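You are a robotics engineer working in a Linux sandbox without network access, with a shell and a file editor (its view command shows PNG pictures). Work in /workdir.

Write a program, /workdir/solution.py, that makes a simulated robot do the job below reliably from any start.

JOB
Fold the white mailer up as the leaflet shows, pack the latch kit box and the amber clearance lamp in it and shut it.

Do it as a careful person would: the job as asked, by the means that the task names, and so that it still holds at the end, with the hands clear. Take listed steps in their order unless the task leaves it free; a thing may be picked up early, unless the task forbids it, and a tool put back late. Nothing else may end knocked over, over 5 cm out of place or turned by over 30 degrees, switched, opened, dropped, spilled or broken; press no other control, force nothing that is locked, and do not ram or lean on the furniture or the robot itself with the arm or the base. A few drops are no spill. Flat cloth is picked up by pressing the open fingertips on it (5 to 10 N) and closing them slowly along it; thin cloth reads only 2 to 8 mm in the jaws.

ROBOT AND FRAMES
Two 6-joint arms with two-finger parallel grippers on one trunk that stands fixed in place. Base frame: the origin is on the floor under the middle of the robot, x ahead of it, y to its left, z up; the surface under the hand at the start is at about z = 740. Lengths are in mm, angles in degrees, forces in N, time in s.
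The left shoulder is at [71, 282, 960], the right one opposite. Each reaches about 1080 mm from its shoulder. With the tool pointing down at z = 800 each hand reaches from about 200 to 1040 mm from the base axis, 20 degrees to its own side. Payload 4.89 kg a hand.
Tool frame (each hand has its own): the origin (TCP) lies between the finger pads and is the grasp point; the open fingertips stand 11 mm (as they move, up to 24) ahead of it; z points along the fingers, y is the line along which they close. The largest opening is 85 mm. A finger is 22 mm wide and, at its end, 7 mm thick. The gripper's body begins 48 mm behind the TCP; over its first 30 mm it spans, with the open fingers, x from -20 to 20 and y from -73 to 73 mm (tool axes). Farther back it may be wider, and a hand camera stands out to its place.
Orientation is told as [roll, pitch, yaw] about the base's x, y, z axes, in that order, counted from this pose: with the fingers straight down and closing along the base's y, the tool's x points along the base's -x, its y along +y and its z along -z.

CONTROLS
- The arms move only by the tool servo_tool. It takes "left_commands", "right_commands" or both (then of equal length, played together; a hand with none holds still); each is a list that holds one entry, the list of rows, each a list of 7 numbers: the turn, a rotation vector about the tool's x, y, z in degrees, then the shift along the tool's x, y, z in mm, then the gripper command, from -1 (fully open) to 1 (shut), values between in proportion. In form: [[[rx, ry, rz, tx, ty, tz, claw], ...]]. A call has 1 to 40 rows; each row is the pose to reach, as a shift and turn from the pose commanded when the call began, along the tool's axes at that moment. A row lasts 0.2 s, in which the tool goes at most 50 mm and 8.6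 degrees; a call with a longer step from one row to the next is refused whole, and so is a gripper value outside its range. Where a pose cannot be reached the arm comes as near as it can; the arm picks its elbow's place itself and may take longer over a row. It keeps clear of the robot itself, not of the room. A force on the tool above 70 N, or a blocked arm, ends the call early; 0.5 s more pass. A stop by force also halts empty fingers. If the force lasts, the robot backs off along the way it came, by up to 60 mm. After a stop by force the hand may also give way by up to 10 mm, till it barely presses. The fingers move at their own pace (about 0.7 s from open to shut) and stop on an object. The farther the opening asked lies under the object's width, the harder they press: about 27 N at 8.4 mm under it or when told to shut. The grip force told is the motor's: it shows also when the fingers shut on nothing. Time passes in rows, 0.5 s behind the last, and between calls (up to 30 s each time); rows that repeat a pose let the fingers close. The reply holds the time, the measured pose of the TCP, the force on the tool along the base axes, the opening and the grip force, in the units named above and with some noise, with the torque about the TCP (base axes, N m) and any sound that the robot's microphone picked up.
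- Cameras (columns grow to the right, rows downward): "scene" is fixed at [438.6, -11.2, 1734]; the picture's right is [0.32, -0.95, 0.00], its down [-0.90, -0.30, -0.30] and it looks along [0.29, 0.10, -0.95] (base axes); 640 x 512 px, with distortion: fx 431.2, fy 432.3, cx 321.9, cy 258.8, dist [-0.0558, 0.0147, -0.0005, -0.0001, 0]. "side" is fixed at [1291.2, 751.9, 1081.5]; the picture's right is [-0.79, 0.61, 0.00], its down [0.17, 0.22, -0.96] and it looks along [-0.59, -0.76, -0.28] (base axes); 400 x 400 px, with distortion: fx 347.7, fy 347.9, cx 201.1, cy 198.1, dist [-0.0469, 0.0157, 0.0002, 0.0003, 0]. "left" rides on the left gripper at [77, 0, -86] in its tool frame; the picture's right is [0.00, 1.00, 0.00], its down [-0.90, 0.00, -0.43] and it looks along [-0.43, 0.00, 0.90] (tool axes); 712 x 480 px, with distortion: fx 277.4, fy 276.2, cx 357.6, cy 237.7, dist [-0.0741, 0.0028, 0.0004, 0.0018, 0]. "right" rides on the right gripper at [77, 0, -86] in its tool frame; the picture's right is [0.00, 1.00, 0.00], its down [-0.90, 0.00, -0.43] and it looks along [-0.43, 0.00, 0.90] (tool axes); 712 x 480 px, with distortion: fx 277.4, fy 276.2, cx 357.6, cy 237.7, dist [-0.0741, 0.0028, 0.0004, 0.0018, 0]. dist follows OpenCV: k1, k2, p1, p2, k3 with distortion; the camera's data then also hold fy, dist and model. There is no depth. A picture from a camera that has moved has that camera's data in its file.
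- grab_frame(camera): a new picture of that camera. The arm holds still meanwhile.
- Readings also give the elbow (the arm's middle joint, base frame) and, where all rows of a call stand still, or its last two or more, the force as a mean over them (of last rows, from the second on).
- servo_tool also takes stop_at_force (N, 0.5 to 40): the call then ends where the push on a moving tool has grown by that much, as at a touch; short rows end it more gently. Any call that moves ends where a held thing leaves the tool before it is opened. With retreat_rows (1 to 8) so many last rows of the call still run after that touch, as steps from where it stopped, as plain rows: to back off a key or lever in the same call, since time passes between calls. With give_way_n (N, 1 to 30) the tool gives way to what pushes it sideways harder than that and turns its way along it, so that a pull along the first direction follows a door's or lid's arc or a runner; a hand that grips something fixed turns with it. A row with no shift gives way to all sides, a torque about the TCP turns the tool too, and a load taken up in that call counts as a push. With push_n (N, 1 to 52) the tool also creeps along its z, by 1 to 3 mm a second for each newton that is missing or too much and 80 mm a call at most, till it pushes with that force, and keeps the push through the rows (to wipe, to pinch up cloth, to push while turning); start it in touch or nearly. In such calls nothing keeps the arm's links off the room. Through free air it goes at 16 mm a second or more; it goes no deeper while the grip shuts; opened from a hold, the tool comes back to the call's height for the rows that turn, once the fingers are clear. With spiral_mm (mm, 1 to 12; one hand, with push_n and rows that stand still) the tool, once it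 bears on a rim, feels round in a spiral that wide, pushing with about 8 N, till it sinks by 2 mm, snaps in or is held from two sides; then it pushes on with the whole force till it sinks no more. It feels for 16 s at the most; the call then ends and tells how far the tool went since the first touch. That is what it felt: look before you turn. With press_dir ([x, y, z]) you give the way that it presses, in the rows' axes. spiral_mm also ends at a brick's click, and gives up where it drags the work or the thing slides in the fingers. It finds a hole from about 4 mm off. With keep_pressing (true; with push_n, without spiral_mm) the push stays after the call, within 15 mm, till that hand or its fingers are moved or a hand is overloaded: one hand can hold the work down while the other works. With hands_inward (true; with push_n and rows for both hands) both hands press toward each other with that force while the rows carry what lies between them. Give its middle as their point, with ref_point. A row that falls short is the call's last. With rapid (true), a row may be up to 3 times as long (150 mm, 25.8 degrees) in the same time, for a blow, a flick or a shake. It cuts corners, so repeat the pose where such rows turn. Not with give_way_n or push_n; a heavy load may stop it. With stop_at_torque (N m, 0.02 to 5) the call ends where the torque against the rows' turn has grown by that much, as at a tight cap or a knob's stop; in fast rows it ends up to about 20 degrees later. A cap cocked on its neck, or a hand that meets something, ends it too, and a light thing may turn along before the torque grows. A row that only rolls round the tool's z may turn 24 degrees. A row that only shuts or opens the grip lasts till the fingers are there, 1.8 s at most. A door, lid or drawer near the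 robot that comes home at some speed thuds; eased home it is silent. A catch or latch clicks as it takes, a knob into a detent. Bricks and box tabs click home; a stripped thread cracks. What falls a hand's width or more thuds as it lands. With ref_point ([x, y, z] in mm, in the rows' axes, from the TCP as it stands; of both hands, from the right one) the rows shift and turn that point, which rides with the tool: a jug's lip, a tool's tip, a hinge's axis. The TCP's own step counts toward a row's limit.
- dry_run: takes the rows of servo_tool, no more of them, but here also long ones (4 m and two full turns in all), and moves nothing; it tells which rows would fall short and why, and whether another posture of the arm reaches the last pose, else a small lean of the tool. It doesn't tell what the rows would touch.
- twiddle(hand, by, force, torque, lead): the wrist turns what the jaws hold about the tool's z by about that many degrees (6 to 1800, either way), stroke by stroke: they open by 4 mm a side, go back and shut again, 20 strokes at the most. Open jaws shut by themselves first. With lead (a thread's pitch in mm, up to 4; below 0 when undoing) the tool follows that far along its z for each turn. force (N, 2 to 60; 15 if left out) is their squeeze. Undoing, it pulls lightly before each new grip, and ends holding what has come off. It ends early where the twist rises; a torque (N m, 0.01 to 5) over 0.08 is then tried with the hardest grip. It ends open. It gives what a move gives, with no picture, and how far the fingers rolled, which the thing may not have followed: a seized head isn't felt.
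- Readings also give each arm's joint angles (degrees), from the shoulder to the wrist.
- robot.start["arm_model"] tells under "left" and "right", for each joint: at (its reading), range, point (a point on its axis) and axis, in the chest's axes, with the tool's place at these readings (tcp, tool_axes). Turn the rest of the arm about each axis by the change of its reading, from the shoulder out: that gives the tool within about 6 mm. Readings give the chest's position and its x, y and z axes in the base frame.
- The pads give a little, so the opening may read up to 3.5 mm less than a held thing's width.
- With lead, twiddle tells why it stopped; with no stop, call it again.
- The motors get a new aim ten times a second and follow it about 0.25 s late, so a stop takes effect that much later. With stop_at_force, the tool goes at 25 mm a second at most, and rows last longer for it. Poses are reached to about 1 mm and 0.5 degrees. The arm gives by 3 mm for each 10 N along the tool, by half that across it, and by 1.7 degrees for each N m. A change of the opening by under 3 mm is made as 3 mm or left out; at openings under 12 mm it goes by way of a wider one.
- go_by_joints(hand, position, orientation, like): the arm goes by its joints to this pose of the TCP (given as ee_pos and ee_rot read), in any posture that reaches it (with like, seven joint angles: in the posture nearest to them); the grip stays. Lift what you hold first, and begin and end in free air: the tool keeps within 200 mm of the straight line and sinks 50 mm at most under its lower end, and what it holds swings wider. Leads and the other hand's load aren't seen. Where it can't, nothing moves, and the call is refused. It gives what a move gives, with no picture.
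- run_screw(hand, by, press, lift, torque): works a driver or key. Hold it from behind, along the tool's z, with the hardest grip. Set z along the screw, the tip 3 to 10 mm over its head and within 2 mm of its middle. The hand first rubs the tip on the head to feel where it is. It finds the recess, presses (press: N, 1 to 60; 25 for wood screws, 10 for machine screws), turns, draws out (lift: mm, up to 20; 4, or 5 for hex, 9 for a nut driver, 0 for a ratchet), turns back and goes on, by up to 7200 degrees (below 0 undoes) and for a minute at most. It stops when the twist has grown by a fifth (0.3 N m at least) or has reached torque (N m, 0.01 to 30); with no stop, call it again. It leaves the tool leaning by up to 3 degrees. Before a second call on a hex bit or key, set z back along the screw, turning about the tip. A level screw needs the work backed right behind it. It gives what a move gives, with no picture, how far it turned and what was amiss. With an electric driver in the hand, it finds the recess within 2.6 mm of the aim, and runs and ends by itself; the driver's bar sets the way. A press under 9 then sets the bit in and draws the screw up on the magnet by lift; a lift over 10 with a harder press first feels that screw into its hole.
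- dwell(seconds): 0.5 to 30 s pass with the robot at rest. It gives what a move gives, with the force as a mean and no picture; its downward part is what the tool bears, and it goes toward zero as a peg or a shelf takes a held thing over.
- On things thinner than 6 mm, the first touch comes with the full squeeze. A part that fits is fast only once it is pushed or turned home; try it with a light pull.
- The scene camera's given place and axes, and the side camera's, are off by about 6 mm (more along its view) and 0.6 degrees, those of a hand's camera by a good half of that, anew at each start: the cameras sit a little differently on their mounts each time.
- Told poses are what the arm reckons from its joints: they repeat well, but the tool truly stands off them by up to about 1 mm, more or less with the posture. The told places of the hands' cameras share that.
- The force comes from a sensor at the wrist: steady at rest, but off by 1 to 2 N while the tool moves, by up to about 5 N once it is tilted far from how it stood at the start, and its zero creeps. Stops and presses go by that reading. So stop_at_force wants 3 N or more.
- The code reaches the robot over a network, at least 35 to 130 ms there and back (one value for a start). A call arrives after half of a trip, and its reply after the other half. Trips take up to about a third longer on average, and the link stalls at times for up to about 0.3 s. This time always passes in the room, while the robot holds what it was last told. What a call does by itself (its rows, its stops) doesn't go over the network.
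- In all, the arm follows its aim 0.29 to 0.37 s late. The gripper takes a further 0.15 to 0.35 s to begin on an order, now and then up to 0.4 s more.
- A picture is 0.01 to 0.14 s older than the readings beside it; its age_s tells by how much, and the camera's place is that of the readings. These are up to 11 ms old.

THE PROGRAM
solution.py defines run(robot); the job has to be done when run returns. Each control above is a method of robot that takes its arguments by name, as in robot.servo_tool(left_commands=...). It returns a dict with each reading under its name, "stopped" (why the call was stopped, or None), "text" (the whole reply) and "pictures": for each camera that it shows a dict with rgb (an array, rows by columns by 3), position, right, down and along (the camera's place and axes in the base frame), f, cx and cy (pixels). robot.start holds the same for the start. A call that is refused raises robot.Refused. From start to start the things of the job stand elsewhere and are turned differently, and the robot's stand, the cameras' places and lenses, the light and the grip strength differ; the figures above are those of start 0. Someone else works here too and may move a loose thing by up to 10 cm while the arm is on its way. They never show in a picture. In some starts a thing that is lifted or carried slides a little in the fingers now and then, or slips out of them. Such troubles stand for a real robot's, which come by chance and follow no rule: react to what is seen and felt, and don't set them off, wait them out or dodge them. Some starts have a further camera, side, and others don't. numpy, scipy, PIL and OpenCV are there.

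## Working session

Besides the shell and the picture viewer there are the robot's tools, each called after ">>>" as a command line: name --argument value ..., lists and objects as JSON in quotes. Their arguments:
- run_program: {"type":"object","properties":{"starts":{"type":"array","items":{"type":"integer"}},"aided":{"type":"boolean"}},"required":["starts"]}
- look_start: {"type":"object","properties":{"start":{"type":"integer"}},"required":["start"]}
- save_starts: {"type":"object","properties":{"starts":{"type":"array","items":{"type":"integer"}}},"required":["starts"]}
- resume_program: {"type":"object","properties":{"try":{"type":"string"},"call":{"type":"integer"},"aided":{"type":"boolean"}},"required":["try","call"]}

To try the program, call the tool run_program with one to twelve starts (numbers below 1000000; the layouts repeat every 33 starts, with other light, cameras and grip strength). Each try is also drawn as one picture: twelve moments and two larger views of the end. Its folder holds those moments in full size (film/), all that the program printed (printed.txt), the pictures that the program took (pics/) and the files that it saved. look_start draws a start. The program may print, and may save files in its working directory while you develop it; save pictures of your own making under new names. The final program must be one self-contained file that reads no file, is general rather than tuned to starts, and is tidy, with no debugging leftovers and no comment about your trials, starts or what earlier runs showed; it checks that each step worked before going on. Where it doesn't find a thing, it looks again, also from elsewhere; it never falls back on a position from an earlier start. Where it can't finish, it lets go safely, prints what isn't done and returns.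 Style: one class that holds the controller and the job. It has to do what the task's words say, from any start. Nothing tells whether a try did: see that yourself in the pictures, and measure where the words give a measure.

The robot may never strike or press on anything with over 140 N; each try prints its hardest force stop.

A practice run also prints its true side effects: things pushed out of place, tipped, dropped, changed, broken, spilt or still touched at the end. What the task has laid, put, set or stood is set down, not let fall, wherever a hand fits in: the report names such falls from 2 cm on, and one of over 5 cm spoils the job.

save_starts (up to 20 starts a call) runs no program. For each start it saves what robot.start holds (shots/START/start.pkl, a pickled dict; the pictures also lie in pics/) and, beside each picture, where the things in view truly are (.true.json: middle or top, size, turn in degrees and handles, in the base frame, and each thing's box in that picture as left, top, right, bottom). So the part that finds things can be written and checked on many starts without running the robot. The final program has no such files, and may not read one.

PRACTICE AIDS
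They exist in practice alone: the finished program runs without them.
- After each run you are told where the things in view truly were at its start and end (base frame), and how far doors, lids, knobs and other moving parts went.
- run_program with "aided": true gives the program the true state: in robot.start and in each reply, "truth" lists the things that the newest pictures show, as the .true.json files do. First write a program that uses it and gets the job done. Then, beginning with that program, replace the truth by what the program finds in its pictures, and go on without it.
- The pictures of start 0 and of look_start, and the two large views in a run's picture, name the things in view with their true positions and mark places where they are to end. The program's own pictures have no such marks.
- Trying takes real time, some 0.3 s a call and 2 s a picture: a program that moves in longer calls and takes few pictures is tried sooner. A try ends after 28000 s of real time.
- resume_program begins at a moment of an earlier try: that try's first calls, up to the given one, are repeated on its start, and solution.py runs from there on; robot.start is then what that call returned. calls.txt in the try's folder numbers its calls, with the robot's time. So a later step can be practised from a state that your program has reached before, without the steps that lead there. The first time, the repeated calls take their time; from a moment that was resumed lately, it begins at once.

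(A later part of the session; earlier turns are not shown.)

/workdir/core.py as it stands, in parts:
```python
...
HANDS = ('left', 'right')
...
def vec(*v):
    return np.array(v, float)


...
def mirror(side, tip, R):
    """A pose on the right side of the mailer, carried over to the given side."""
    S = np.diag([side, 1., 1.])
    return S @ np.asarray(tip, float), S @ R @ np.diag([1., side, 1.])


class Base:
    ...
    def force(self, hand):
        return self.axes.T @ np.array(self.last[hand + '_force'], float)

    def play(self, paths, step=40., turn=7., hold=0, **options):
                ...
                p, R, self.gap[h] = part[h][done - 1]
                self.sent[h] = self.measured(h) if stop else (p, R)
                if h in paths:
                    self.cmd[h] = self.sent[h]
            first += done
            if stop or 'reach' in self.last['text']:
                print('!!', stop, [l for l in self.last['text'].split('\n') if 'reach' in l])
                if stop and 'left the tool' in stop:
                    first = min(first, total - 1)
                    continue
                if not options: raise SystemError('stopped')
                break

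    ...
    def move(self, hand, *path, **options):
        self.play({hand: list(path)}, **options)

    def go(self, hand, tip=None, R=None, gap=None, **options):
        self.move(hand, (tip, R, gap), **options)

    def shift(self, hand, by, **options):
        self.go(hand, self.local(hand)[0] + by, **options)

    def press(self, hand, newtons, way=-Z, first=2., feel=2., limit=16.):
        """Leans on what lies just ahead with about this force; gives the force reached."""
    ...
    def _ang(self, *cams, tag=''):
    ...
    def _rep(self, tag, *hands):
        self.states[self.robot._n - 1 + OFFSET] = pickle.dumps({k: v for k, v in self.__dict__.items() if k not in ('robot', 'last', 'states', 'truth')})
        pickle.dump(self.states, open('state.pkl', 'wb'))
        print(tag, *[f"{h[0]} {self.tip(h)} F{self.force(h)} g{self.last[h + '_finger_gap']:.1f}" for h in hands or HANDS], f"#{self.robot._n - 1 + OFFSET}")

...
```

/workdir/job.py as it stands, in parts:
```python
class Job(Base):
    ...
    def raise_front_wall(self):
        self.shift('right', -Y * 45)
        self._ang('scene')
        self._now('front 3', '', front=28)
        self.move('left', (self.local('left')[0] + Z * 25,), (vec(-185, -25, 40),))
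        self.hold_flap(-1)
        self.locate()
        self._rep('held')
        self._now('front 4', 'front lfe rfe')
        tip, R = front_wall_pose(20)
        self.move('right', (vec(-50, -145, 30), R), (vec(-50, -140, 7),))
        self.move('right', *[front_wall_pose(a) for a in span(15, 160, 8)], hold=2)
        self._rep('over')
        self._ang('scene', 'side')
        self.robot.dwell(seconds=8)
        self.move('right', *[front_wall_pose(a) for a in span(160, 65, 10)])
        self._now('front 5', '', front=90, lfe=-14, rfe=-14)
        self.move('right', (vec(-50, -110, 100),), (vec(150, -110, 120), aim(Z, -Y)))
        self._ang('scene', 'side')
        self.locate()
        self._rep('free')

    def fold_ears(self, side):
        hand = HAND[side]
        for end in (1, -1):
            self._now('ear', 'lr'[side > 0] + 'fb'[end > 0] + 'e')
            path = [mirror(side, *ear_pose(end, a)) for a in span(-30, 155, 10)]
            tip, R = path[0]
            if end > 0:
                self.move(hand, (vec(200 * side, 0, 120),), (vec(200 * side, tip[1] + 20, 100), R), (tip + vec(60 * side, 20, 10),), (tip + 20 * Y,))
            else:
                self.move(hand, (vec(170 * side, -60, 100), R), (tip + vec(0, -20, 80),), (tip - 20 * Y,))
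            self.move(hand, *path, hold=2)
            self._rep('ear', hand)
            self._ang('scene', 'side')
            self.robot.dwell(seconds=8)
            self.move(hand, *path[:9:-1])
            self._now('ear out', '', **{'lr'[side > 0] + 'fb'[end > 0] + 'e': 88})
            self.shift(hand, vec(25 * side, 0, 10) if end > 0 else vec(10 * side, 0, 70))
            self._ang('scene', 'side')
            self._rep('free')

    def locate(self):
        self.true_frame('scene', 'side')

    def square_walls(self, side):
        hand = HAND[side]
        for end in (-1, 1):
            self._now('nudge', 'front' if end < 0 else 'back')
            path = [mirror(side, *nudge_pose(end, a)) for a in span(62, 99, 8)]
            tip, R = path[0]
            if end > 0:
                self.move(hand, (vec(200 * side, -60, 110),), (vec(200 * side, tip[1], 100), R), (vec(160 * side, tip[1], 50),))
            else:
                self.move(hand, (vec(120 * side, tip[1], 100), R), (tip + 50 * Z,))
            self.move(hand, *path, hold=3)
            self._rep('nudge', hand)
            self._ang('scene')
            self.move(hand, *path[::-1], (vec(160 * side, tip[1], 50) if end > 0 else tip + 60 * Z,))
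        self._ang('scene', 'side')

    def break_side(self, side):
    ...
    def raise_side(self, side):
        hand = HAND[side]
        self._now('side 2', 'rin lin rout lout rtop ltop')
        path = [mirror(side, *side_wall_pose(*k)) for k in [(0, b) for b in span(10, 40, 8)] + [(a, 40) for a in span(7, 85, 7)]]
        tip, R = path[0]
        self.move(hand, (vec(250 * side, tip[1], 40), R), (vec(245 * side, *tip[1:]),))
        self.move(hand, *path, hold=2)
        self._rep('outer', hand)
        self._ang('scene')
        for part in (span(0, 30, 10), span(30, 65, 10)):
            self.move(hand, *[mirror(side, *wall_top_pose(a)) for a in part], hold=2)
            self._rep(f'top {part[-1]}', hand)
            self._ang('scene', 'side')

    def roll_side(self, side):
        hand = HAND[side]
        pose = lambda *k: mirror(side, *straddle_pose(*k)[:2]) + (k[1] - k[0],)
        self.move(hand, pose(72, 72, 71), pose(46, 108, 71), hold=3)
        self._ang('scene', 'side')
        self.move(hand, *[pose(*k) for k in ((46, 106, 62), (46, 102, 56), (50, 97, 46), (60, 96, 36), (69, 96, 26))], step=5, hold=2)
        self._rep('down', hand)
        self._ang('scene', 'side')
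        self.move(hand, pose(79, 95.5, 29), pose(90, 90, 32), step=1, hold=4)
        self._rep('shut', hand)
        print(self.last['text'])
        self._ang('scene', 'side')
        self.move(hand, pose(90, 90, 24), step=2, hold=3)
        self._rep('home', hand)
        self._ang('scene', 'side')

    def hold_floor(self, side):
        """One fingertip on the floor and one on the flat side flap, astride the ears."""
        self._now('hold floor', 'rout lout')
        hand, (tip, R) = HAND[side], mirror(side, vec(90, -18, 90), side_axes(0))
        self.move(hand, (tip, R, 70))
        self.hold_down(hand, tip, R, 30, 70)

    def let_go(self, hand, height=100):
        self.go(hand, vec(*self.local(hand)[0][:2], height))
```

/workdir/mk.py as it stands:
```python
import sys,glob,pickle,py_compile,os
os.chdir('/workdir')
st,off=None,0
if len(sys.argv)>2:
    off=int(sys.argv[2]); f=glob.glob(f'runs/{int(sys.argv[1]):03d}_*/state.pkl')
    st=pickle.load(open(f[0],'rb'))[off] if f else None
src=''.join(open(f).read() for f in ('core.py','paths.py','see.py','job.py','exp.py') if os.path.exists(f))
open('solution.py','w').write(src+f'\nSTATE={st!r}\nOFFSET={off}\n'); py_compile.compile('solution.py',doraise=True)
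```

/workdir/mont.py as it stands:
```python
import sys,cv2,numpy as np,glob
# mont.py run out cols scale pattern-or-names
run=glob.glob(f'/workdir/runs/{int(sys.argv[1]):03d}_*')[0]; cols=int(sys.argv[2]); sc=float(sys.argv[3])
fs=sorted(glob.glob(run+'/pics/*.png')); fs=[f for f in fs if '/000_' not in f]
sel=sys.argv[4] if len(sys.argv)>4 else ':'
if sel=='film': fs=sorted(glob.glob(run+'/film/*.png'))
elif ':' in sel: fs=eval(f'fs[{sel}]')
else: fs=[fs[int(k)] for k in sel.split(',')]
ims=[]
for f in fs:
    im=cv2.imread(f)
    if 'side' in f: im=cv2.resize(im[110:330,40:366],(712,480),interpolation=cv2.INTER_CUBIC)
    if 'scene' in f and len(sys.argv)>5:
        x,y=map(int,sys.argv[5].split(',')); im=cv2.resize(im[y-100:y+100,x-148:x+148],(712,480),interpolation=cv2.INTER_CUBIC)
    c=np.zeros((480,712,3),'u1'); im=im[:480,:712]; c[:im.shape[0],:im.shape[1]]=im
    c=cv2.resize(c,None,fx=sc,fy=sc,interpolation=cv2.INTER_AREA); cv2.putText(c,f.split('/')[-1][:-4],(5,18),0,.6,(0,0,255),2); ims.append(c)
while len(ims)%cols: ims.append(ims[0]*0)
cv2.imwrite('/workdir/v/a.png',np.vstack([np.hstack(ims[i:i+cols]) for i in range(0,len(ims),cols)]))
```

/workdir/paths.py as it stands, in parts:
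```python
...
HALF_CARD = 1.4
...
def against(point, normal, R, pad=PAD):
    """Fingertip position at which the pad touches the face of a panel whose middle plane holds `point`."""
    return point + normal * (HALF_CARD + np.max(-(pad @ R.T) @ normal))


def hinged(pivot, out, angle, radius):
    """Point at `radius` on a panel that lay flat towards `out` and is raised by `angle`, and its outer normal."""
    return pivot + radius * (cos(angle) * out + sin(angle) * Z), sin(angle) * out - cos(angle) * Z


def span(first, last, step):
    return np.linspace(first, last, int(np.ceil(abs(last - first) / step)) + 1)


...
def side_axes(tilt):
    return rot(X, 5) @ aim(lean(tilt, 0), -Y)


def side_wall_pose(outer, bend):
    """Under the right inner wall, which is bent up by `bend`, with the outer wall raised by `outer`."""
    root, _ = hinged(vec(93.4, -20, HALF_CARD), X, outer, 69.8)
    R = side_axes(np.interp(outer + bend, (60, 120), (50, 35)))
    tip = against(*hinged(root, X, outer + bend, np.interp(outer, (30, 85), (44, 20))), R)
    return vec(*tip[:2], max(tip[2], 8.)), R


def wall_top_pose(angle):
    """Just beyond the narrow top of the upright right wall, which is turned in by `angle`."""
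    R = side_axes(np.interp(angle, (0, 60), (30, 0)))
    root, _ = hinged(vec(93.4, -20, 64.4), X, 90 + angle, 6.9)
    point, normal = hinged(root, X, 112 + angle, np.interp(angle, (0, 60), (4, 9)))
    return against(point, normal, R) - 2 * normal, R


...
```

>>> resume_program --try "028_start0" --call 129 --aided true

```text
start 0: the program crashed; ended at 388 s after 76 calls; force stops 1, the hardest at 73 N; side effects: ml box is still touched; ml box right side is still touched; ml box left inner is still touched; picture: runs/032_start0/film.png
truly, at the start (base frame, mm): white mailer middle [728.0, 112.0, 741.0], turned -115.0 degrees; latch kit box middle [972.0, 298.0, 749.0], turned -121.0 degrees; white mailer inside top [732.0, 110.0, 743.0], turned -115.0 degrees; amber clearance lamp middle [506.0, -120.0, 749.0], turned -150.0 degrees; white mailer right inner wall middle [645.0, -63.0, 741.0], turned to 0.0 degrees (shut 90.0, open 0.0); white mailer left front ear middle [701.0, 251.0, 741.0], turned to -0.0 degrees (shut 90.0, open 0.0); white mailer right wall top middle [660.0, -32.0, 741.0], turned to 0.0 degrees (shut 90.0, open 0.0); white mailer right outer wall middle [675.0, -1.0, 741.0], turned to -0.0 degrees (shut 90.0, open 0.0); white mailer right front ear middle [604.0, 45.0, 741.0], turned to -0.0 degrees (shut 90.0, open 0.0); white mailer left wall top middle [797.0, 257.0, 741.0], turned to 0.0 degrees (shut 90.0, open 0.0); white mailer left inner wall middle [812.0, 287.0, 741.0], turned to 0.0 degrees (shut 90.0, open 0.0); white mailer left outer wall middle [782.0, 225.0, 741.0], turned to -0.0 degrees (shut 90.0, open 0.0); white mailer front wall middle [651.0, 149.0, 741.0], turned to 0.0 degrees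 (shut 90.0, open 0.0); white mailer right back ear middle [756.0, -27.0, 741.0], turned to 0.0 degrees (shut 90.0, open 0.0); brown bullet plug middle [656.0, -372.0, 746.0], turned 45.0 degrees; brown bullet plug middle [634.0, -395.0, 746.0], turned 45.0 degrees
truly, at the end (base frame, mm): white mailer middle [712.0, 60.0, 741.0], turned -96.0 degrees; latch kit box middle [972.0, 298.0, 749.0], turned -121.0 degrees; white mailer inside top [716.0, 59.0, 743.0], turned -96.0 degrees; amber clearance lamp middle [506.0, -120.0, 749.0], turned -150.0 degrees; white mailer right front ear middle [671.0, -28.0, 772.0], turned to 85.0 degrees (shut 90.0, open 0.0); white mailer left inner wall middle [725.0, 174.0, 797.0], turned to 112.1 degrees (shut 90.0, open 0.0); white mailer right outer wall middle [698.0, -64.0, 741.0], turned to -0.0 degrees (shut 90.0, open 0.0); white mailer left front ear middle [691.0, 154.0, 772.0], turned to 87.5 degrees (shut 90.0, open 0.0); white mailer right back ear middle [733.0, -34.0, 773.0], turned to 87.4 degrees (shut 90.0, open 0.0); white mailer left outer wall middle [725.0, 176.0, 762.0], turned to 41.4 degrees (shut 90.0, open 0.0); white mailer left wall top middle [728.0, 202.0, 786.0], turned to 10.0 degrees (shut 90.0, open 0.0); white mailer left back ear middle [753.0, 146.0, 773.0], turned to 88.6 degrees (shut 90.0, open 0.0); white mailer right wall top middle [694.0, -99.0, 742.0], turned to 0.4 degrees (shut 90.0, open 0.0); white mailer left lid wing middle [785.0, 158.0, 857.0], turned to 1.3 degrees (shut 90.0, open 0.0); white mailer front wall middle [657.0, 66.0, 773.0], turned to 88.3 degrees (shut 90.0, open 0.0); white mailer right inner wall middle [690.0, -133.0, 742.0], turned to 0.2 degrees (shut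 90.0, open 0.0)
truly, parts that move: white mailer right inner wall turns from 90 (shut) to 0 (open) degrees: 0 at the start, 0 to 0.2 on the way, 0.2 at the end; white mailer left front ear turns from 90 (shut) to 0 (open) degrees: -0 at the start, -13.6 to 145.7 on the way, 87.5 at the end; white mailer right wall top turns from 90 (shut) to 0 (open) degrees: 0 at the start, -0.2 to 0.4 on the way, 0.4 at the end; white mailer right outer wall turns from 90 (shut) to 0 (open) degrees: -0 at the start, -0 to -0 on the way, -0 at the end; white mailer right front ear turns from 90 (shut) to 0 (open) degrees: -0 at the start, -0 to 85.2 on the way, 85 at the end; white mailer left wall top turns from 90 (shut) to 0 (open) degrees: 0 at the start, -0.7 to 13.9 on the way, 10 at the end; white mailer left inner wall turns from 90 (shut) to 0 (open) degrees: 0 at the start, 0 to 112.1 on the way, 112.1 at the end; white mailer left outer wall turns from 90 (shut) to 0 (open) degrees: -0 at the start, -0.1 to 64.5 on the way, 41.4 at the end
8 Fwall=89 LBear=87 LLwing=1 RBear=88 RFear=85 (array([-0.5, -1.1,  1. ]), -96.0, 0)
   frame [711.   60.9] -96.3 9
   edge left 8.5 -2.4 -0.1
arc l [-200.2    0.4   52.7] F[-5.5 -0.9  5.2] g0.0 #185
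    Bwall=88 Fwall=89 LFear=86 LIwall=47 LLwing=1 LWtop=11 RBear=87 RFear=85 (array([0.9, 0.1, 1. ]), -96.0, 0)
    Bwall=88 Fwall=89 LIwall=20 lid=-3 RBear=87 RFear=85 RLwing=1 (array([0.9, 0.1, 1. ]), -96.0, 0)
broken l [-243.8   -0.4   50.1] F[-0.3 -0.4 -0.3] g0.0 r [ 88.9 -14.4  -0.9] F[ 0.2  0.1 25.8] g77.2 #190
   frame [711.   60.2] -96.3 9
outer l [-92.2 -19.5  89.4] F[-1.1 -0.8 -0.8] g0.0 #194
    Fwall=89 LBear=87 LFear=87 LIwall=68 LLwing=1 LOwall=62 LWtop=14 RBear=87 RFear=85 (array([0.2, 0. , 1. ]), -96.0, 0)
top 30.0 l [-86.6 -19.9  75.8] F[-1.3 -0.7  0.4] g0.0 #196
    Fwall=88 LBear=87 LFear=87 LIwall=92 LLwing=1 LOwall=61 LWtop=12 RBear=87 RFear=85 (array([0.2, 0. , 1. ]), -96.0, 0)
top 65.0 l [-78.7 -19.7  68.1] F[-1.4 -0.4  0.7] g0.0 #199
    Fwall=88 LBear=87 LFear=87 LIwall=103 LLwing=1 LOwall=64 LWtop=12 RBear=87 RFear=85 (array([0.2, 0. , 1. ]), -96.0, 0)
    Fwall=88 LBear=87 LFear=86 LIwall=99 LLwing=1 LOwall=46 LWtop=8 RBear=87 RFear=85 (array([0.2, 0. , 1. ]), -96.0, 0)
!! stopped in row 15 (left hand): the force on the tool passed its limit at 73 N (the readings are from after the stop); the commanded pose is now the measured one []
Traceback (most recent call last):
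  File "solution.py", line 470, in run
    s.fold_ears(-1); s.square_walls(-1); s.locate(); s.break_side(-1); s.locate(); s.raise_side(-1); s.roll_side(-1)
                                                                                                     ~~~~~~~~~~~^^^^
  File "solution.py", line 445, in roll_side
    self.move(hand, *[pose(*k) for k in ((46, 106, 62), (46, 102, 56), (50, 97, 46), (60, 96, 36), (69, 96, 26))], step=5, hold=2)
    ~~~~~~~~~^^^^^^^^^^^^^^^^^^^^^^^^^^^^^^^^^^^^^^^^^^^^^^^^^^^^^^^^^^^^^^^^^^^^^^^^^^^^^^^^^^^^^^^^^^^^^^^^^^^^^^^^^^^^^^^^^^^^^
  File "solution.py", line 134, in move
    self.play({hand: list(path)}, **options)
    ~~~~~~~~~^^^^^^^^^^^^^^^^^^^^^^^^^^^^^^^
  File "solution.py", line 126, in play
    if not options: raise SystemError('stopped')
                    ^^^^^^^^^^^^^^^^^^^^^^^^^^^^
SystemError: stopped
```

```bash
cd /workdir && cut -c1-200 runs/032_start0/printed.txt | head -34
```

```text
!! stopped in row 3 (left hand): the held thing left the tool; the commanded pose is now the measured one []
   frame [712.   60.3] -96.8 6
swapped l [-199.9  -10.6  120.1] F[-0.4 -0.5 -0.1] g0.0 r [ 88.3 -14.8  -0.3] F[-1.7 -0.7 25.6] g76.5 #142
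ear l [-62.6  28.3  26. ] F[-1.7 -1.9 -2.4] g0.0 #144
    Bwall=80 Fwall=82 LBear=146 LFear=-14 RBear=88 RFear=85 (array([0.3, 0. , 1. ]), -97.0, 0)
    Fwall=82 LBear=87 LFear=-14 RBear=88 RFear=85 (array([0.3, 0. , 1. ]), -97.0, 0)
free l [-139.3   22.2   27.9] F[ 1.1  0.2 -4.3] g0.0 r [ 88.3 -14.8  -0.4] F[-1.2 -0.6 26.3] g76.8 #151
ear l [-65.2 -23.6  25.6] F[-0.9 -0.  -0.8] g0.0 #153
    Bwall=80 Fwall=83 LBear=87 LFear=146 RBear=88 RFear=85 (array([0.3, 0. , 1. ]), -97.0, 0)
    Bwall=79 Fwall=82 LBear=87 LFear=86 RBear=88 RFear=85 (array([0.3, 0. , 1. ]), -97.0, 0)
free l [-127.6  -24.2   88.1] F[-0.3 -0.9 -1.7] g0.0 r [ 88.2 -14.7  -0.5] F[-1.5 -0.4 26.1] g76.8 #160
nudge l [-67.8 -61.3  43.6] F[ 0.2 -6.2 -2. ] g0.0 #162
    Bwall=79 Fwall=92 LBear=87 LFear=86 RBear=88 RFear=85 RLwing=1 (array([0.1, 2. , 1. ]), -98.0, 0)
nudge l [-69.3  63.1  44.4] F[-0.1  6.6 -5. ] g0.0 #166
    Bwall=92 Fwall=89 LBear=87 LFear=86 LLwing=1 lid=-3 RBear=88 RFear=85 (array([-0.5, -1.1,  1. ]), -96.0, 0)
    Bwall=88 Fwall=89 LBear=87 LLwing=1 RBear=88 RFear=85 (array([-0.5, -1.1,  1. ]), -96.0, 0)
   frame [711.   60.9] -96.3 9
   edge left 8.5 -2.4 -0.1
arc l [-200.2    0.4   52.7] F[-5.5 -0.9  5.2] g0.0 #185
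    Bwall=88 Fwall=89 LFear=86 LIwall=47 LLwing=1 LWtop=11 RBear=87 RFear=85 (array([0.9, 0.1, 1. ]), -96.0, 0)
    Bwall=88 Fwall=89 LIwall=20 lid=-3 RBear=87 RFear=85 RLwing=1 (array([0.9, 0.1, 1. ]), -96.0, 0)
broken l [-243.8   -0.4   50.1] F[-0.3 -0.4 -0.3] g0.0 r [ 88.9 -14.4  -0.9] F[ 0.2  0.1 25.8] g77.2 #190
   frame [711.   60.2] -96.3 9
outer l [-92.2 -19.5  89.4] F[-1.1 -0.8 -0.8] g0.0 #194
    Fwall=89 LBear=87 LFear=87 LIwall=68 LLwing=1 LOwall=62 LWtop=14 RBear=87 RFear=85 (array([0.2, 0. , 1. ]), -96.0, 0)
top 30.0 l [-86.6 -19.9  75.8] F[-1.3 -0.7  0.4] g0.0 #196
    Fwall=88 LBear=87 LFear=87 LIwall=92 LLwing=1 LOwall=61 LWtop=12 RBear=87 RFear=85 (array([0.2, 0. , 1. ]), -96.0, 0)
top 65.0 l [-78.7 -19.7  68.1] F[-1.4 -0.4  0.7] g0.0 #199
    Fwall=88 LBear=87 LFear=87 LIwall=103 LLwing=1 LOwall=64 LWtop=12 RBear=87 RFear=85 (array([0.2, 0. , 1. ]), -96.0, 0)
    Fwall=88 LBear=87 LFear=86 LIwall=99 LLwing=1 LOwall=46 LWtop=8 RBear=87 RFear=85 (array([0.2, 0. , 1. ]), -96.0, 0)
!! stopped in row 15 (left hand): the force on the tool passed its limit at 73 N (the readings are from after the stop); the commanded pose is now the measured one []
Traceback (most recent call last):
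```

```bash
cd /workdir && python3 - <<'EOF'
s=open('paths.py').read()
a=s.index('def side_wall_pose'); b=s.index('def wall_top_pose')
s=s[:a]+'''def inner_wall_pose(outer, bend):
    """Under the right inner wall, which is bent up by `bend`, with the outer wall raised by `outer`."""
    root, _ = hinged(vec(93.4, -20, HALF_CARD), X, outer, 69.8)
    tip = against(*hinged(root, X, outer + bend, 40), side_axes(50))
    return vec(*tip[:2], max(tip[2], 8.)), side_axes(50)


def outer_wall_pose(angle):
    R = side_axes(np.interp(angle, (60, 90), (56, 45)))
    return against(*hinged(vec(93.4, -20, HALF_CARD), X, angle, 54), R), R


'''+s[b:]
open('paths.py','w').write(s)
j=open('job.py').read()
j=j.replace("path = [mirror(side, *side_wall_pose(*k)) for k in [(0, b) for b in span(10, 40, 8)] + [(a, 40) for a in span(7, 85, 7)]]","path = [inner_wall_pose(0, 10), inner_wall_pose(0, 25), inner_wall_pose(12, 30)] + [outer_wall_pose(a) for a in span(40, 91, 7)]\n        path = [mirror(side, *pose) for pose in path]")
j=j.replace("self.move(hand, *path, hold=2)\n        self._rep('outer'","self.move(hand, *path, step=12, hold=2)\n        self._rep('outer'")
j=j.replace("span(62, 99, 8)","span(62, 96, 8)")
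open('job.py','w').write(j)
EOF
cat > exp.py <<'EOF'


def run(robot):
    s = Job(robot)
    s.locate(); s.raise_side(-1); s.roll_side(-1)
    s.let_go('right'); s.go('right', gap=0); s.break_side(1); s.locate(); s.raise_side(1); s.roll_side(1)
    for h in HANDS: s.go(h, gap=25, hold=3); s.let_go(h)
    s._ang('scene', 'side', 'left', 'right'); s._rep('end')
EOF
python3 mk.py 32 190
```

```text
(no output)
```

>>> resume_program --try "032_start0" --call 190 --aided true

```text
start 0: the program crashed; ended at 397 s after 25 calls; force stops 0; side effects: ml box left side is still touched; ml box left inner is still touched; picture: runs/033_start0/film.png
truly, at the start (base frame, mm): white mailer middle [728.0, 112.0, 741.0], turned -115.0 degrees; latch kit box middle [972.0, 298.0, 749.0], turned -121.0 degrees; white mailer inside top [732.0, 110.0, 743.0], turned -115.0 degrees; amber clearance lamp middle [506.0, -120.0, 749.0], turned -150.0 degrees; white mailer right inner wall middle [645.0, -63.0, 741.0], turned to 0.0 degrees (shut 90.0, open 0.0); white mailer left front ear middle [701.0, 251.0, 741.0], turned to -0.0 degrees (shut 90.0, open 0.0); white mailer right wall top middle [660.0, -32.0, 741.0], turned to 0.0 degrees (shut 90.0, open 0.0); white mailer right outer wall middle [675.0, -1.0, 741.0], turned to -0.0 degrees (shut 90.0, open 0.0); white mailer right front ear middle [604.0, 45.0, 741.0], turned to -0.0 degrees (shut 90.0, open 0.0); white mailer left wall top middle [797.0, 257.0, 741.0], turned to 0.0 degrees (shut 90.0, open 0.0); white mailer left inner wall middle [812.0, 287.0, 741.0], turned to 0.0 degrees (shut 90.0, open 0.0); white mailer left outer wall middle [782.0, 225.0, 741.0], turned to -0.0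 degrees (shut 90.0, open 0.0); white mailer front wall middle [651.0, 149.0, 741.0], turned to 0.0 degrees (shut 90.0, open 0.0); white mailer right back ear middle [756.0, -27.0, 741.0], turned to 0.0 degrees (shut 90.0, open 0.0); brown bullet plug middle [656.0, -372.0, 746.0], turned 45.0 degrees; brown bullet plug middle [634.0, -395.0, 746.0], turned 45.0 degrees
truly, at the end (base frame, mm): white mailer middle [712.0, 60.0, 742.0], turned -96.0 degrees; latch kit box middle [972.0, 298.0, 749.0], turned -121.0 degrees; white mailer inside top [716.0, 60.0, 743.0], turned -96.0 degrees; amber clearance lamp middle [506.0, -120.0, 749.0], turned -150.0 degrees; white mailer left front ear middle [691.0, 153.0, 772.0], turned to 89.5 degrees (shut 90.0, open 0.0); white mailer left wall top middle [722.0, 150.0, 806.0], turned to 71.9 degrees (shut 90.0, open 0.0); white mailer right front ear middle [671.0, -28.0, 772.0], turned to 85.0 degrees (shut 90.0, open 0.0); white mailer left inner wall middle [722.0, 147.0, 776.0], turned to 108.2 degrees (shut 90.0, open 0.0); white mailer left outer wall middle [722.0, 153.0, 773.0], turned to 90.0 degrees (shut 90.0, open 0.0); white mailer right back ear middle [734.0, -34.0, 773.0], turned to 87.4 degrees (shut 90.0, open 0.0); white mailer left back ear middle [754.0, 146.0, 773.0], turned to 89.5 degrees (shut 90.0, open 0.0); white mailer right outer wall middle [699.0, -64.0, 742.0], turned to 0.1 degrees (shut 90.0, open 0.0); white mailer right wall top middle [695.0, -99.0, 742.0], turned to 0.4 degrees (shut 90.0, open 0.0); white mailer front wall middle [658.0, 66.0, 773.0], turned to 88.2 degrees (shut 90.0, open 0.0); white mailer right lid wing middle [764.0, -51.0, 857.0], turned to 1.2 degrees (shut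 90.0, open 0.0); white mailer left lid wing middle [787.0, 158.0, 857.0], turned to 1.3 degrees (shut 90.0, open 0.0)
truly, parts that move: white mailer right inner wall turns from 90 (shut) to 0 (open) degrees: 0 at the start, 0 to 0.2 on the way, 0.2 at the end; white mailer left front ear turns from 90 (shut) to 0 (open) degrees: -0 at the start, -13.6 to 145.7 on the way, 89.5 at the end; white mailer right wall top turns from 90 (shut) to 0 (open) degrees: 0 at the start, -0.2 to 0.4 on the way, 0.4 at the end; white mailer right outer wall turns from 90 (shut) to 0 (open) degrees: -0 at the start, -0 to 0.3 on the way, 0.1 at the end; white mailer right front ear turns from 90 (shut) to 0 (open) degrees: -0 at the start, -0 to 85.2 on the way, 85 at the end; white mailer left wall top turns from 90 (shut) to 0 (open) degrees: 0 at the start, -0.7 to 98.4 on the way, 71.9 at the end; white mailer left inner wall turns from 90 (shut) to 0 (open) degrees: 0 at the start, 0 to 109.8 on the way, 108.2 at the end; white mailer left outer wall turns from 90 (shut) to 0 (open) degrees: -0 at the start, -0.1 to 90.4 on the way, 90 at the end
  0.  -3.3] g9.5 #208
clock: 392.9
left_ee_pos: [698.7, 152.2, 794.3]
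left_ee_rot: [0.3, -5.1, -6.1]
left_force: [0.1, 0.5, -3.3]
left_mean force: [0.2, 0.46, -3.24]
left_ft_torque: [-0.09, -0.27, -0.06]
left_finger_gap: 9.5
left_grasp_force: 16.1
left_joint angles: [11.9, 39.2, 0.0, 92.9, 137.2, 90.8, 5.7]
left_elbow: [322.1, 358.1, 1289.0]
right_ee_pos: [685.5, -25.7, 754.8]
right_ee_rot: [0.0, -5.2, -6.6]
right_force: [0.2, 0.3, 25.0]
right_mean force: [-0.01, 0.37, 24.93]
right_ft_torque: [0.05, 0.26, 0.01]
right_finger_gap: 77.2
right_grasp_force: 13.8
right_joint angles: [22.6, 47.8, 0.0, 83.2, 135.6, 92.5, 29.1]
right_elbow: [347.9, -292.1, 1245.0]
left joints allow a turn about the tool's z of: [180.0, -170.0]
chest position: [-0.3, 0.2, 960.0]
chest axes: [[1.0, 0.0, 0.0005], [0.0, 1.0, 0.0], [-0.0005, 0.0, 1.0]]
    Fwall=88 LBear=90 LFear=90 LIwall=110 LLwing=1 LOwall=90 LWtop=70 RBear=87 RFear=85 (array([-0.8, -0.1,  2. ]), -96.0, 0)
home l [-90.4 -20.1  29. ] F[-0.8 -6.1 11.3] g9.2 #211
    Fwall=88 LBear=90 LFear=90 LIwall=109 LLwing=1 LOwall=90 LWtop=71 RBear=87 RFear=85 (array([-0.8, -0.1,  1. ]), -96.0, 0)
!! stopped in row 3 (right hand): the held thing left the tool; the commanded pose is now the measured one []
Traceback (most recent call last):
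  File "solution.py", line 475, in run
    s.let_go('right'); s.go('right', gap=0); s.break_side(1); s.locate(); s.raise_side(1); s.roll_side(1)
    ~~~~~~~~^^^^^^^^^
  File "solution.py", line 469, in let_go
    self.go(hand, vec(*self.local(hand)[0][:2], height))
    ~~~~~~~^^^^^^^^^^^^^^^^^^^^^^^^^^^^^^^^^^^^^^^^^^^^^
  File "solution.py", line 137, in go
    self.move(hand, (tip, R, gap), **options)
    ~~~~~~~~~^^^^^^^^^^^^^^^^^^^^^^^^^^^^^^^^
  File "solution.py", line 134, in move
    self.play({hand: list(path)}, **options)
    ~~~~~~~~~^^^^^^^^^^^^^^^^^^^^^^^^^^^^^^^
  File "solution.py", line 110, in play
    self.last = self.robot.servo_tool(**commands, **options)
                ~~~~~~~~~~~~~~~~~~~~~^^^^^^^^^^^^^^^^^^^^^^^
Refused: row 1 steps farther than a row can; nothing moved
```

```bash
cd /workdir && cut -c1-180 runs/033_start0/printed.txt | head -44
```

```text
   frame [711.   60.2] -96.3 9
outer l [-99.2 -19.8  54.5] F[-0.6  0.  -4.5] g0.0 #194
    Fwall=88 LBear=89 LFear=89 LIwall=21 LLwing=1 LOwall=89 LWtop=2 RBear=87 RFear=85 (array([0.2, 0. , 1. ]), -96.0, 0)
top 30.0 l [-88.4 -19.7  77.2] F[-5.4 -1.1  1. ] g0.0 #196
    Fwall=88 LBear=90 LFear=90 LIwall=35 LLwing=1 LOwall=90 LWtop=14 RBear=87 RFear=85 (array([0.2, 0. , 1. ]), -96.0, 0)
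top 65.0 l [-79.3 -19.5  70.5] F[-2.3 -1.6  5.3] g0.0 #199
    Fwall=88 LBear=90 LFear=90 LIwall=38 LLwing=1 LOwall=90 LWtop=53 RBear=87 RFear=85 (array([0.2, 0. , 1. ]), -96.0, 0)
    Fwall=88 LBear=88 LFear=88 LIwall=39 LLwing=1 LOwall=80 LWtop=61 RBear=87 RFear=85 (array([0.2, 0. , 1. ]), -96.0, 0)
down l [-82.9 -20.1  25.7] F[ 1.5 -0.6  0.9] g27.5 #205
    Fwall=88 LBear=89 LFear=89 LIwall=58 LLwing=1 LOwall=89 LWtop=98 RBear=87 RFear=85 (array([0.2, 0. , 1. ]), -96.0, 0)
shut l [-90.2 -20.1  30.4] F[-0.5  0.  -3.3] g9.5 #208
clock: 392.9
left_ee_pos: [698.7, 152.2, 794.3]
left_ee_rot: [0.3, -5.1, -6.1]
left_force: [0.1, 0.5, -3.3]
left_mean force: [0.2, 0.46, -3.24]
left_ft_torque: [-0.09, -0.27, -0.06]
left_finger_gap: 9.5
left_grasp_force: 16.1
left_joint angles: [11.9, 39.2, 0.0, 92.9, 137.2, 90.8, 5.7]
left_elbow: [322.1, 358.1, 1289.0]
right_ee_pos: [685.5, -25.7, 754.8]
right_ee_rot: [0.0, -5.2, -6.6]
right_force: [0.2, 0.3, 25.0]
right_mean force: [-0.01, 0.37, 24.93]
right_ft_torque: [0.05, 0.26, 0.01]
right_finger_gap: 77.2
right_grasp_force: 13.8
right_joint angles: [22.6, 47.8, 0.0, 83.2, 135.6, 92.5, 29.1]
right_elbow: [347.9, -292.1, 1245.0]
left joints allow a turn about the tool's z of: [180.0, -170.0]
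chest position: [-0.3, 0.2, 960.0]
chest axes: [[1.0, 0.0, 0.0005], [0.0, 1.0, 0.0], [-0.0005, 0.0, 1.0]]
    Fwall=88 LBear=90 LFear=90 LIwall=110 LLwing=1 LOwall=90 LWtop=70 RBear=87 RFear=85 (array([-0.8, -0.1,  2. ]), -96.0, 0)
home l [-90.4 -20.1  29. ] F[-0.8 -6.1 11.3] g9.2 #211
    Fwall=88 LBear=90 LFear=90 LIwall=109 LLwing=1 LOwall=90 LWtop=71 RBear=87 RFear=85 (array([-0.8, -0.1,  1. ]), -96.0, 0)
!! stopped in row 3 (right hand): the held thing left the tool; the commanded pose is now the measured one []
Traceback (most recent call last):
  File "solution.py", line 475, in run
    s.let_go('right'); s.go('right', gap=0); s.break_side(1); s.locate(); s.raise_side(1); s.roll_side(1)
```

```bash
cd /workdir && python3 - <<'EOF'
s=open('core.py').read()
s=s.replace('''                    first = min(first, total - 1)
''','''                    off = [max(np.linalg.norm(part[h][k][0] - self.sent[h][0]) for h in paths) for k in range(done)]
                    first += int(np.argmin(np.round(off)[::-1]) + 1) * -1
''')
open('core.py','w').write(s)
EOF
cat > exp.py <<'EOF'


def run(robot):
    s = Job(robot); h = 'left'
    s.go(h, gap=25, hold=3); s._ang('scene', 'side', tag='open'); s.let_go(h, 80); s._ang('scene', 'side', h)
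    s.move(h, (vec(-86, -10, 80), None, 0), (vec(-86, -10, 69),), hold=2)
    for k in range(9):
        s.shift(h, -Z * 1.5, hold=2); s._rep(k, h); s._ang('scene')
        if s.force(h)[2] > 35: break
    s.let_go(h, 80); s._ang('scene', 'side', h); s._rep('end')
EOF
python3 mk.py 33 211
```

```text
(no output)
```

>>> resume_program --try "033_start0" --call 211 --aided true

```text
start 0: the program ran to its end; ended at 418 s after 30 calls; force stops 0; side effects: ml box is still touched; ml box right side is still touched; picture: runs/034_start0/film.png
truly, at the start (base frame, mm): white mailer middle [728.0, 112.0, 741.0], turned -115.0 degrees; latch kit box middle [972.0, 298.0, 749.0], turned -121.0 degrees; white mailer inside top [732.0, 110.0, 743.0], turned -115.0 degrees; amber clearance lamp middle [506.0, -120.0, 749.0], turned -150.0 degrees; white mailer right inner wall middle [645.0, -63.0, 741.0], turned to 0.0 degrees (shut 90.0, open 0.0); white mailer left front ear middle [701.0, 251.0, 741.0], turned to -0.0 degrees (shut 90.0, open 0.0); white mailer right wall top middle [660.0, -32.0, 741.0], turned to 0.0 degrees (shut 90.0, open 0.0); white mailer right outer wall middle [675.0, -1.0, 741.0], turned to -0.0 degrees (shut 90.0, open 0.0); white mailer right front ear middle [604.0, 45.0, 741.0], turned to -0.0 degrees (shut 90.0, open 0.0); white mailer left wall top middle [797.0, 257.0, 741.0], turned to 0.0 degrees (shut 90.0, open 0.0); white mailer left inner wall middle [812.0, 287.0, 741.0], turned to 0.0 degrees (shut 90.0, open 0.0); white mailer left outer wall middle [782.0, 225.0, 741.0], turned to -0.0 degrees (shut 90.0, open 0.0); white mailer front wall middle [651.0, 149.0, 741.0], turned to 0.0 degrees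 (shut 90.0, open 0.0); white mailer right back ear middle [756.0, -27.0, 741.0], turned to 0.0 degrees (shut 90.0, open 0.0); brown bullet plug middle [656.0, -372.0, 746.0], turned 45.0 degrees; brown bullet plug middle [634.0, -395.0, 746.0], turned 45.0 degrees
truly, at the end (base frame, mm): white mailer middle [711.0, 61.0, 741.0], turned -96.0 degrees; latch kit box middle [972.0, 298.0, 749.0], turned -121.0 degrees; white mailer inside top [715.0, 60.0, 743.0], turned -96.0 degrees; amber clearance lamp middle [506.0, -120.0, 749.0], turned -150.0 degrees; white mailer right front ear middle [670.0, -27.0, 772.0], turned to 84.9 degrees (shut 90.0, open 0.0); white mailer left wall top middle [722.0, 150.0, 804.0], turned to 93.6 degrees (shut 90.0, open 0.0); white mailer right outer wall middle [697.0, -64.0, 741.0], turned to -0.0 degrees (shut 90.0, open 0.0); white mailer right back ear middle [732.0, -33.0, 772.0], turned to 87.4 degrees (shut 90.0, open 0.0); white mailer left inner wall middle [721.0, 146.0, 773.0], turned to 85.7 degrees (shut 90.0, open 0.0); white mailer left outer wall middle [722.0, 153.0, 773.0], turned to 89.6 degrees (shut 90.0, open 0.0); white mailer right wall top middle [693.0, -98.0, 741.0], turned to 0.4 degrees (shut 90.0, open 0.0); white mailer left lid wing middle [784.0, 158.0, 857.0], turned to 1.3 degrees (shut 90.0, open 0.0); white mailer left back ear middle [753.0, 147.0, 772.0], turned to 89.5 degrees (shut 90.0, open 0.0); white mailer front wall middle [657.0, 67.0, 773.0], turned to 88.3 degrees (shut 90.0, open 0.0); white mailer right inner wall middle [690.0, -132.0, 742.0], turned to 0.1 degrees (shut 90.0, open 0.0); white mailer lid middle [772.0, 54.0, 857.0], turned to -3.5 degrees (shut 90.0, open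 0.0)
truly, parts that move: white mailer right inner wall turns from 90 (shut) to 0 (open) degrees: 0 at the start, 0 to 0.2 on the way, 0.1 at the end; white mailer left front ear turns from 90 (shut) to 0 (open) degrees: -0 at the start, -0 to 90.1 on the way, 89.5 at the end; white mailer right wall top turns from 90 (shut) to 0 (open) degrees: 0 at the start, 0 to 0.4 on the way, 0.4 at the end; white mailer right outer wall turns from 90 (shut) to 0 (open) degrees: -0 at the start, -0 to 0.3 on the way, -0 at the end; white mailer right front ear turns from 90 (shut) to 0 (open) degrees: -0 at the start, -0 to 85 on the way, 84.9 at the end; white mailer left wall top turns from 90 (shut) to 0 (open) degrees: 0 at the start, -0.7 to 98.4 on the way, 93.6 at the end; white mailer left inner wall turns from 90 (shut) to 0 (open) degrees: 0 at the start, 0 to 109.8 on the way, 85.7 at the end; white mailer left outer wall turns from 90 (shut) to 0 (open) degrees: -0 at the start, -0 to 90.4 on the way, 89.6 at the end
   open Fwall=88 LBear=90 LFear=90 LIwall=104 LLwing=1 LOwall=90 LWtop=75 RBear=87 RFear=85 (array([-0.8, -0.1,  1. ]), -96.0, 0)
    Fwall=88 LBear=90 LFear=90 LIwall=104 LLwing=1 LOwall=90 LWtop=75 RBear=87 RFear=85 (array([-0.8, -0.1,  1. ]), -96.0, 0)
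  ** heard: click, click
0 l [-86.4 -10.3  67.8] F[-0.3 -0.2  1.8] g0.0 #220
    Fwall=88 LBear=90 LFear=90 LIwall=99 LLwing=1 LOwall=90 LWtop=80 RBear=87 RFear=85 (array([-0.8, -0.1,  1. ]), -96.0, 0)
1 l [-86.4 -10.4  67.7] F[-0.  -2.3  5.6] g0.0 #222
    Fwall=88 LBear=90 LFear=90 LIwall=99 LLwing=1 LOwall=90 LWtop=80 RBear=87 RFear=85 (array([-0.8, -0.1,  1. ]), -96.0, 0)
2 l [-86.4 -10.3  67.5] F[ 0.3 -2.6  7.4] g0.0 #224
    Fwall=88 LBear=90 LFear=90 LIwall=99 LLwing=1 LOwall=90 LWtop=80 RBear=87 RFear=85 (array([-0.8, -0.1,  1. ]), -96.0, 0)
3 l [-86.4 -10.3  67.4] F[ 0.1 -3.5  9.5] g0.0 #226
    Fwall=88 LBear=90 LFear=90 LIwall=99 LLwing=1 LOwall=90 LWtop=80 RBear=87 RFear=85 (array([-0.8, -0.1,  1. ]), -96.0, 0)
4 l [-86.1 -10.2  66.9] F[-0.  -4.1 13.1] g0.0 #228
    Fwall=88 LBear=90 LFear=90 LIwall=96 LLwing=1 LOwall=90 LWtop=84 RBear=87 RFear=85 (array([-0.8, -0.1,  1. ]), -96.0, 0)
5 l [-86.1 -10.2  66.1] F[-0.1 -4.3 14.4] g0.0 #230
    Fwall=88 LBear=90 LFear=90 LIwall=90 LLwing=1 LOwall=90 LWtop=90 RBear=87 RFear=85 (array([-0.8, -0.1,  1. ]), -96.0, 0)
6 l [-86.  -10.2  65.6] F[ 0.1 -5.2 17.8] g0.0 #232
    Fwall=88 LBear=90 LFear=90 LIwall=86 LLwing=1 LOwall=90 LWtop=95 RBear=87 RFear=85 (array([-0.8, -0.1,  1. ]), -96.0, 0)
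7 l [-85.9 -10.2  65.6] F[-0.4 -5.9 20.5] g0.0 #234
    Fwall=88 LBear=90 LFear=90 LIwall=86 LLwing=1 LOwall=90 LWtop=95 RBear=87 RFear=85 (array([-0.8, -0.1,  1. ]), -96.0, 0)
8 l [-85.9 -10.1  65.6] F[-0.6 -6.3 22.5] g0.0 #236
    Fwall=88 LBear=90 LFear=90 LIwall=86 LLwing=1 LOwall=90 LWtop=95 RBear=87 RFear=85 (array([-0.8, -0.1,  1. ]), -96.0, 0)
    Fwall=88 LBear=90 LFear=90 LIwall=86 LLwing=1 LOwall=90 LWtop=94 RBear=87 RFear=85 (array([-0.8, -0.1,  1. ]), -96.0, 0)
end l [-86.5  -9.5  78.4] F[-0.9  0.  -0.7] g0.0 r [ 88.4 -14.4  -1.4] F[ 0.7  1.2 23.7] g77.2 #241
```

```bash
cd /workdir && python3 - <<'EOF'
j=open('job.py').read()
a=j.index("        print(self.last['text'])"); b=j.index("    def hold_floor")
j=j[:a]+'''        self._ang('scene')
        self.move(hand, pose(90, 90, 28), pose(78, 102, 28), hold=2)
        self.move(hand, pose(78, 102, 80), pose(86, 86, 80), hold=2)
        self._ang('scene')
        self.move(hand, pose(86, 86, 69))
        self.press(hand, 26)
        self._rep('home', hand)
        self._ang('scene', 'side')

'''+j[b:]
open('job.py','w').write(j)
EOF
cat > exp.py <<'EOF'


def run(robot):
    s = Job(robot)
    s.press('left', 8)
    s.let_go('right'); s.go('right', gap=0); s.break_side(1); s.locate(); s.raise_side(1); s.roll_side(1)
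    for h in HANDS: s.let_go(h)
    s._ang('scene', 'side', 'left', 'right'); s._rep('end')
EOF
python3 mk.py 34 236
```

```text
(no output)
```

>>> resume_program --try "034_start0" --call 236 --aided true

```text
start 0: the program ran to its end; ended at 502 s after 67 calls; force stops 0; side effects: none; picture: runs/035_start0/film.png
truly, at the start (base frame, mm): white mailer middle [728.0, 112.0, 741.0], turned -115.0 degrees; latch kit box middle [972.0, 298.0, 749.0], turned -121.0 degrees; white mailer inside top [732.0, 110.0, 743.0], turned -115.0 degrees; amber clearance lamp middle [506.0, -120.0, 749.0], turned -150.0 degrees; white mailer right inner wall middle [645.0, -63.0, 741.0], turned to 0.0 degrees (shut 90.0, open 0.0); white mailer left front ear middle [701.0, 251.0, 741.0], turned to -0.0 degrees (shut 90.0, open 0.0); white mailer right wall top middle [660.0, -32.0, 741.0], turned to 0.0 degrees (shut 90.0, open 0.0); white mailer right outer wall middle [675.0, -1.0, 741.0], turned to -0.0 degrees (shut 90.0, open 0.0); white mailer right front ear middle [604.0, 45.0, 741.0], turned to -0.0 degrees (shut 90.0, open 0.0); white mailer left wall top middle [797.0, 257.0, 741.0], turned to 0.0 degrees (shut 90.0, open 0.0); white mailer left inner wall middle [812.0, 287.0, 741.0], turned to 0.0 degrees (shut 90.0, open 0.0); white mailer left outer wall middle [782.0, 225.0, 741.0], turned to -0.0 degrees (shut 90.0, open 0.0); white mailer front wall middle [651.0, 149.0, 741.0], turned to 0.0 degrees (shut 90.0, open 0.0); white mailer right back ear middle [756.0, -27.0, 741.0], turned to 0.0 degrees (shut 90.0, open 0.0); brown bullet plug middle [656.0, -372.0, 746.0], turned 45.0 degrees; brown bullet plug middle [634.0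, -395.0, 746.0], turned 45.0 degrees
truly, at the end (base frame, mm): white mailer middle [712.0, 66.0, 742.0], turned -96.0 degrees; latch kit box middle [972.0, 298.0, 749.0], turned -121.0 degrees; white mailer inside top [716.0, 66.0, 743.0], turned -96.0 degrees; amber clearance lamp middle [506.0, -120.0, 749.0], turned -150.0 degrees; white mailer left wall top middle [722.0, 156.0, 804.0], turned to 95.0 degrees (shut 90.0, open 0.0); white mailer right wall top middle [702.0, -24.0, 804.0], turned to 93.8 degrees (shut 90.0, open 0.0); white mailer left lid wing middle [782.0, 164.0, 857.0], turned to 1.2 degrees (shut 90.0, open 0.0); white mailer right lid wing middle [759.0, -45.0, 857.0], turned to 1.0 degrees (shut 90.0, open 0.0); white mailer left inner wall middle [722.0, 152.0, 773.0], turned to 85.2 degrees (shut 90.0, open 0.0); white mailer left outer wall middle [723.0, 159.0, 773.0], turned to 89.6 degrees (shut 90.0, open 0.0); white mailer right inner wall middle [702.0, -20.0, 773.0], turned to 85.6 degrees (shut 90.0, open 0.0); white mailer right outer wall middle [702.0, -27.0, 773.0], turned to 89.6 degrees (shut 90.0, open 0.0); white mailer lid middle [771.0, 59.0, 857.0], turned to -3.5 degrees (shut 90.0, open 0.0); white mailer front wall middle [658.0, 72.0, 773.0], turned to 89.2 degrees (shut 90.0, open 0.0); white mailer tuck flap middle [777.0, 59.0, 937.0], turned to -0.0 degrees (shut 90.0, open 0.0); white mailer back wall middle [766.0, 60.0, 773.0], turned to 89.1 degrees (shut 90.0, open 0.0)
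truly, parts that move: white mailer right inner wall turns from 90 (shut) to 0 (open) degrees: 0 at the start, 0 to 105.8 on the way, 85.6 at the end; white mailer left front ear turns from 90 (shut) to 0 (open) degrees: -0 at the start, -0 to 90 on the way, 89.5 at the end; white mailer right wall top turns from 90 (shut) to 0 (open) degrees: 0 at the start, 0 to 98.3 on the way, 93.8 at the end; white mailer right outer wall turns from 90 (shut) to 0 (open) degrees: -0 at the start, -0.6 to 90.4 on the way, 89.6 at the end; white mailer right front ear turns from 90 (shut) to 0 (open) degrees: -0 at the start, -0 to 90.1 on the way, 89.5 at the end; white mailer left wall top turns from 90 (shut) to 0 (open) degrees: 0 at the start, 0 to 95.3 on the way, 95 at the end; white mailer left inner wall turns from 90 (shut) to 0 (open) degrees: 0 at the start, 0 to 109.2 on the way, 85.2 at the end; white mailer left outer wall turns from 90 (shut) to 0 (open) degrees: -0 at the start, -0 to 90.4 on the way, 89.6 at the end
!! stopped in row 3 (right hand): the held thing left the tool; the commanded pose is now the measured one []
   edge right 7.9 -4.1 -0.3
arc r [197.4  -0.1  51.9] F[3.  0.8 1.5] g0.0 #259
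    Bwall=88 Fwall=88 LBear=90 LFear=90 LIwall=85 LLwing=1 LOwall=90 LWtop=95 lid=-4 RIwall=16 ROwall=1 RWtop=38 (array([-7.8,  0.1,  1. ]), -97.0, 0)
    Bwall=88 Fwall=88 LBear=90 LFear=90 LIwall=85 LLwing=1 LOwall=90 LWtop=95 lid=-4 RIwall=3 RWtop=15 (array([-7.8,  0.1,  1. ]), -97.0, 0)
broken l [-85.8  -8.8  59.9] F[-1.2 -1.8 18.5] g0.0 r [241.7  -0.8  50.9] F[-0.5 -0.2  0.6] g0.0 #264
   frame [712.2  67.9] -96.8 7
outer r [ 99.  -20.2  56.1] F[ 1.6 -1.   2. ] g0.0 #268
    LBear=90 LFear=90 LIwall=86 LLwing=1 LOwall=90 LWtop=94 RBear=89 RFear=89 RIwall=4 RLwing=1 ROwall=87 RWtop=17 (array([-2.2,  0.5,  1. ]), -97.0, 0)
top 30.0 r [ 87.9 -20.4  77.9] F[3.5 0.1 1.1] g0.0 #270
    LBear=90 LFear=90 LIwall=86 LLwing=1 LOwall=90 LWtop=94 RBear=90 RFear=90 RIwall=6 RLwing=1 ROwall=90 RWtop=27 (array([-2.2,  0.5,  1. ]), -97.0, 0)
top 65.0 r [ 79.2 -20.4  71.2] F[ 4.2 -1.   4.6] g0.0 #273
    LBear=90 LFear=90 LIwall=86 LLwing=1 LOwall=90 LWtop=94 RBear=90 RFear=90 RIwall=11 RLwing=1 ROwall=90 RWtop=64 (array([-2.2,  0.5,  1. ]), -97.0, 0)
    LBear=90 LFear=90 LIwall=86 LLwing=1 LOwall=90 LWtop=94 RBear=90 RFear=90 RIwall=11 RLwing=1 ROwall=90 RWtop=73 (array([-2.2,  0.5,  1. ]), -97.0, 0)
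down r [ 82.8 -21.1  27. ] F[-1.  -1.4  2.9] g27.2 #279
    Fwall=88 LBear=90 LFear=90 LIwall=86 LLwing=1 LOwall=90 LWtop=94 RBear=89 RFear=89 RIwall=60 ROwall=89 RWtop=98 (array([-2.2,  0.5,  1. ]), -97.0, 0)
shut r [ 89.3 -20.4  32.6] F[-1.5 -0.5  0.2] g12.2 #282
    Fwall=88 LBear=90 LFear=90 LIwall=85 LLwing=1 LOwall=90 LWtop=95 RBear=90 RFear=90 RIwall=106 ROwall=90 RWtop=70 (array([0.8, 0.9, 3. ]), -97.0, 1)
    LBear=90 LFear=90 LIwall=85 LLwing=1 LOwall=90 LWtop=95 RBear=90 RFear=90 RIwall=100 RLwing=1 ROwall=90 RWtop=79 (array([0.8, 0.9, 2. ]), -97.0, 0)
  ** heard: click, click
home r [ 84.9 -20.3  63.6] F[-1.1 -1.5 22.6] g0.0 #295
    LBear=90 LFear=90 LIwall=85 LLwing=1 LOwall=90 LWtop=95 RBear=90 RFear=90 RIwall=86 ROwall=90 RWtop=95 (array([0.8, 0.9, 1. ]), -97.0, 0)
    Bwall=89 Fwall=89 LBear=90 LFear=90 LIwall=85 LLwing=1 LOwall=90 LWtop=95 lid=-4 RBear=90 RFear=90 RIwall=86 ROwall=90 RWtop=94 (array([ 1.9, -0. ,  2. ]), -96.0, 0)
end l [-78.  -11.1  98.6] F[-0.4 -1.4 -0.8] g0.0 r [ 86.4 -20.9 100.4] F[-0.1 -0.6  0.5] g0.0 #303
```

```bash
cd /workdir && python3 mont.py 35 2 0.9 '-4:' 330,290
```

```text
(no output)
```

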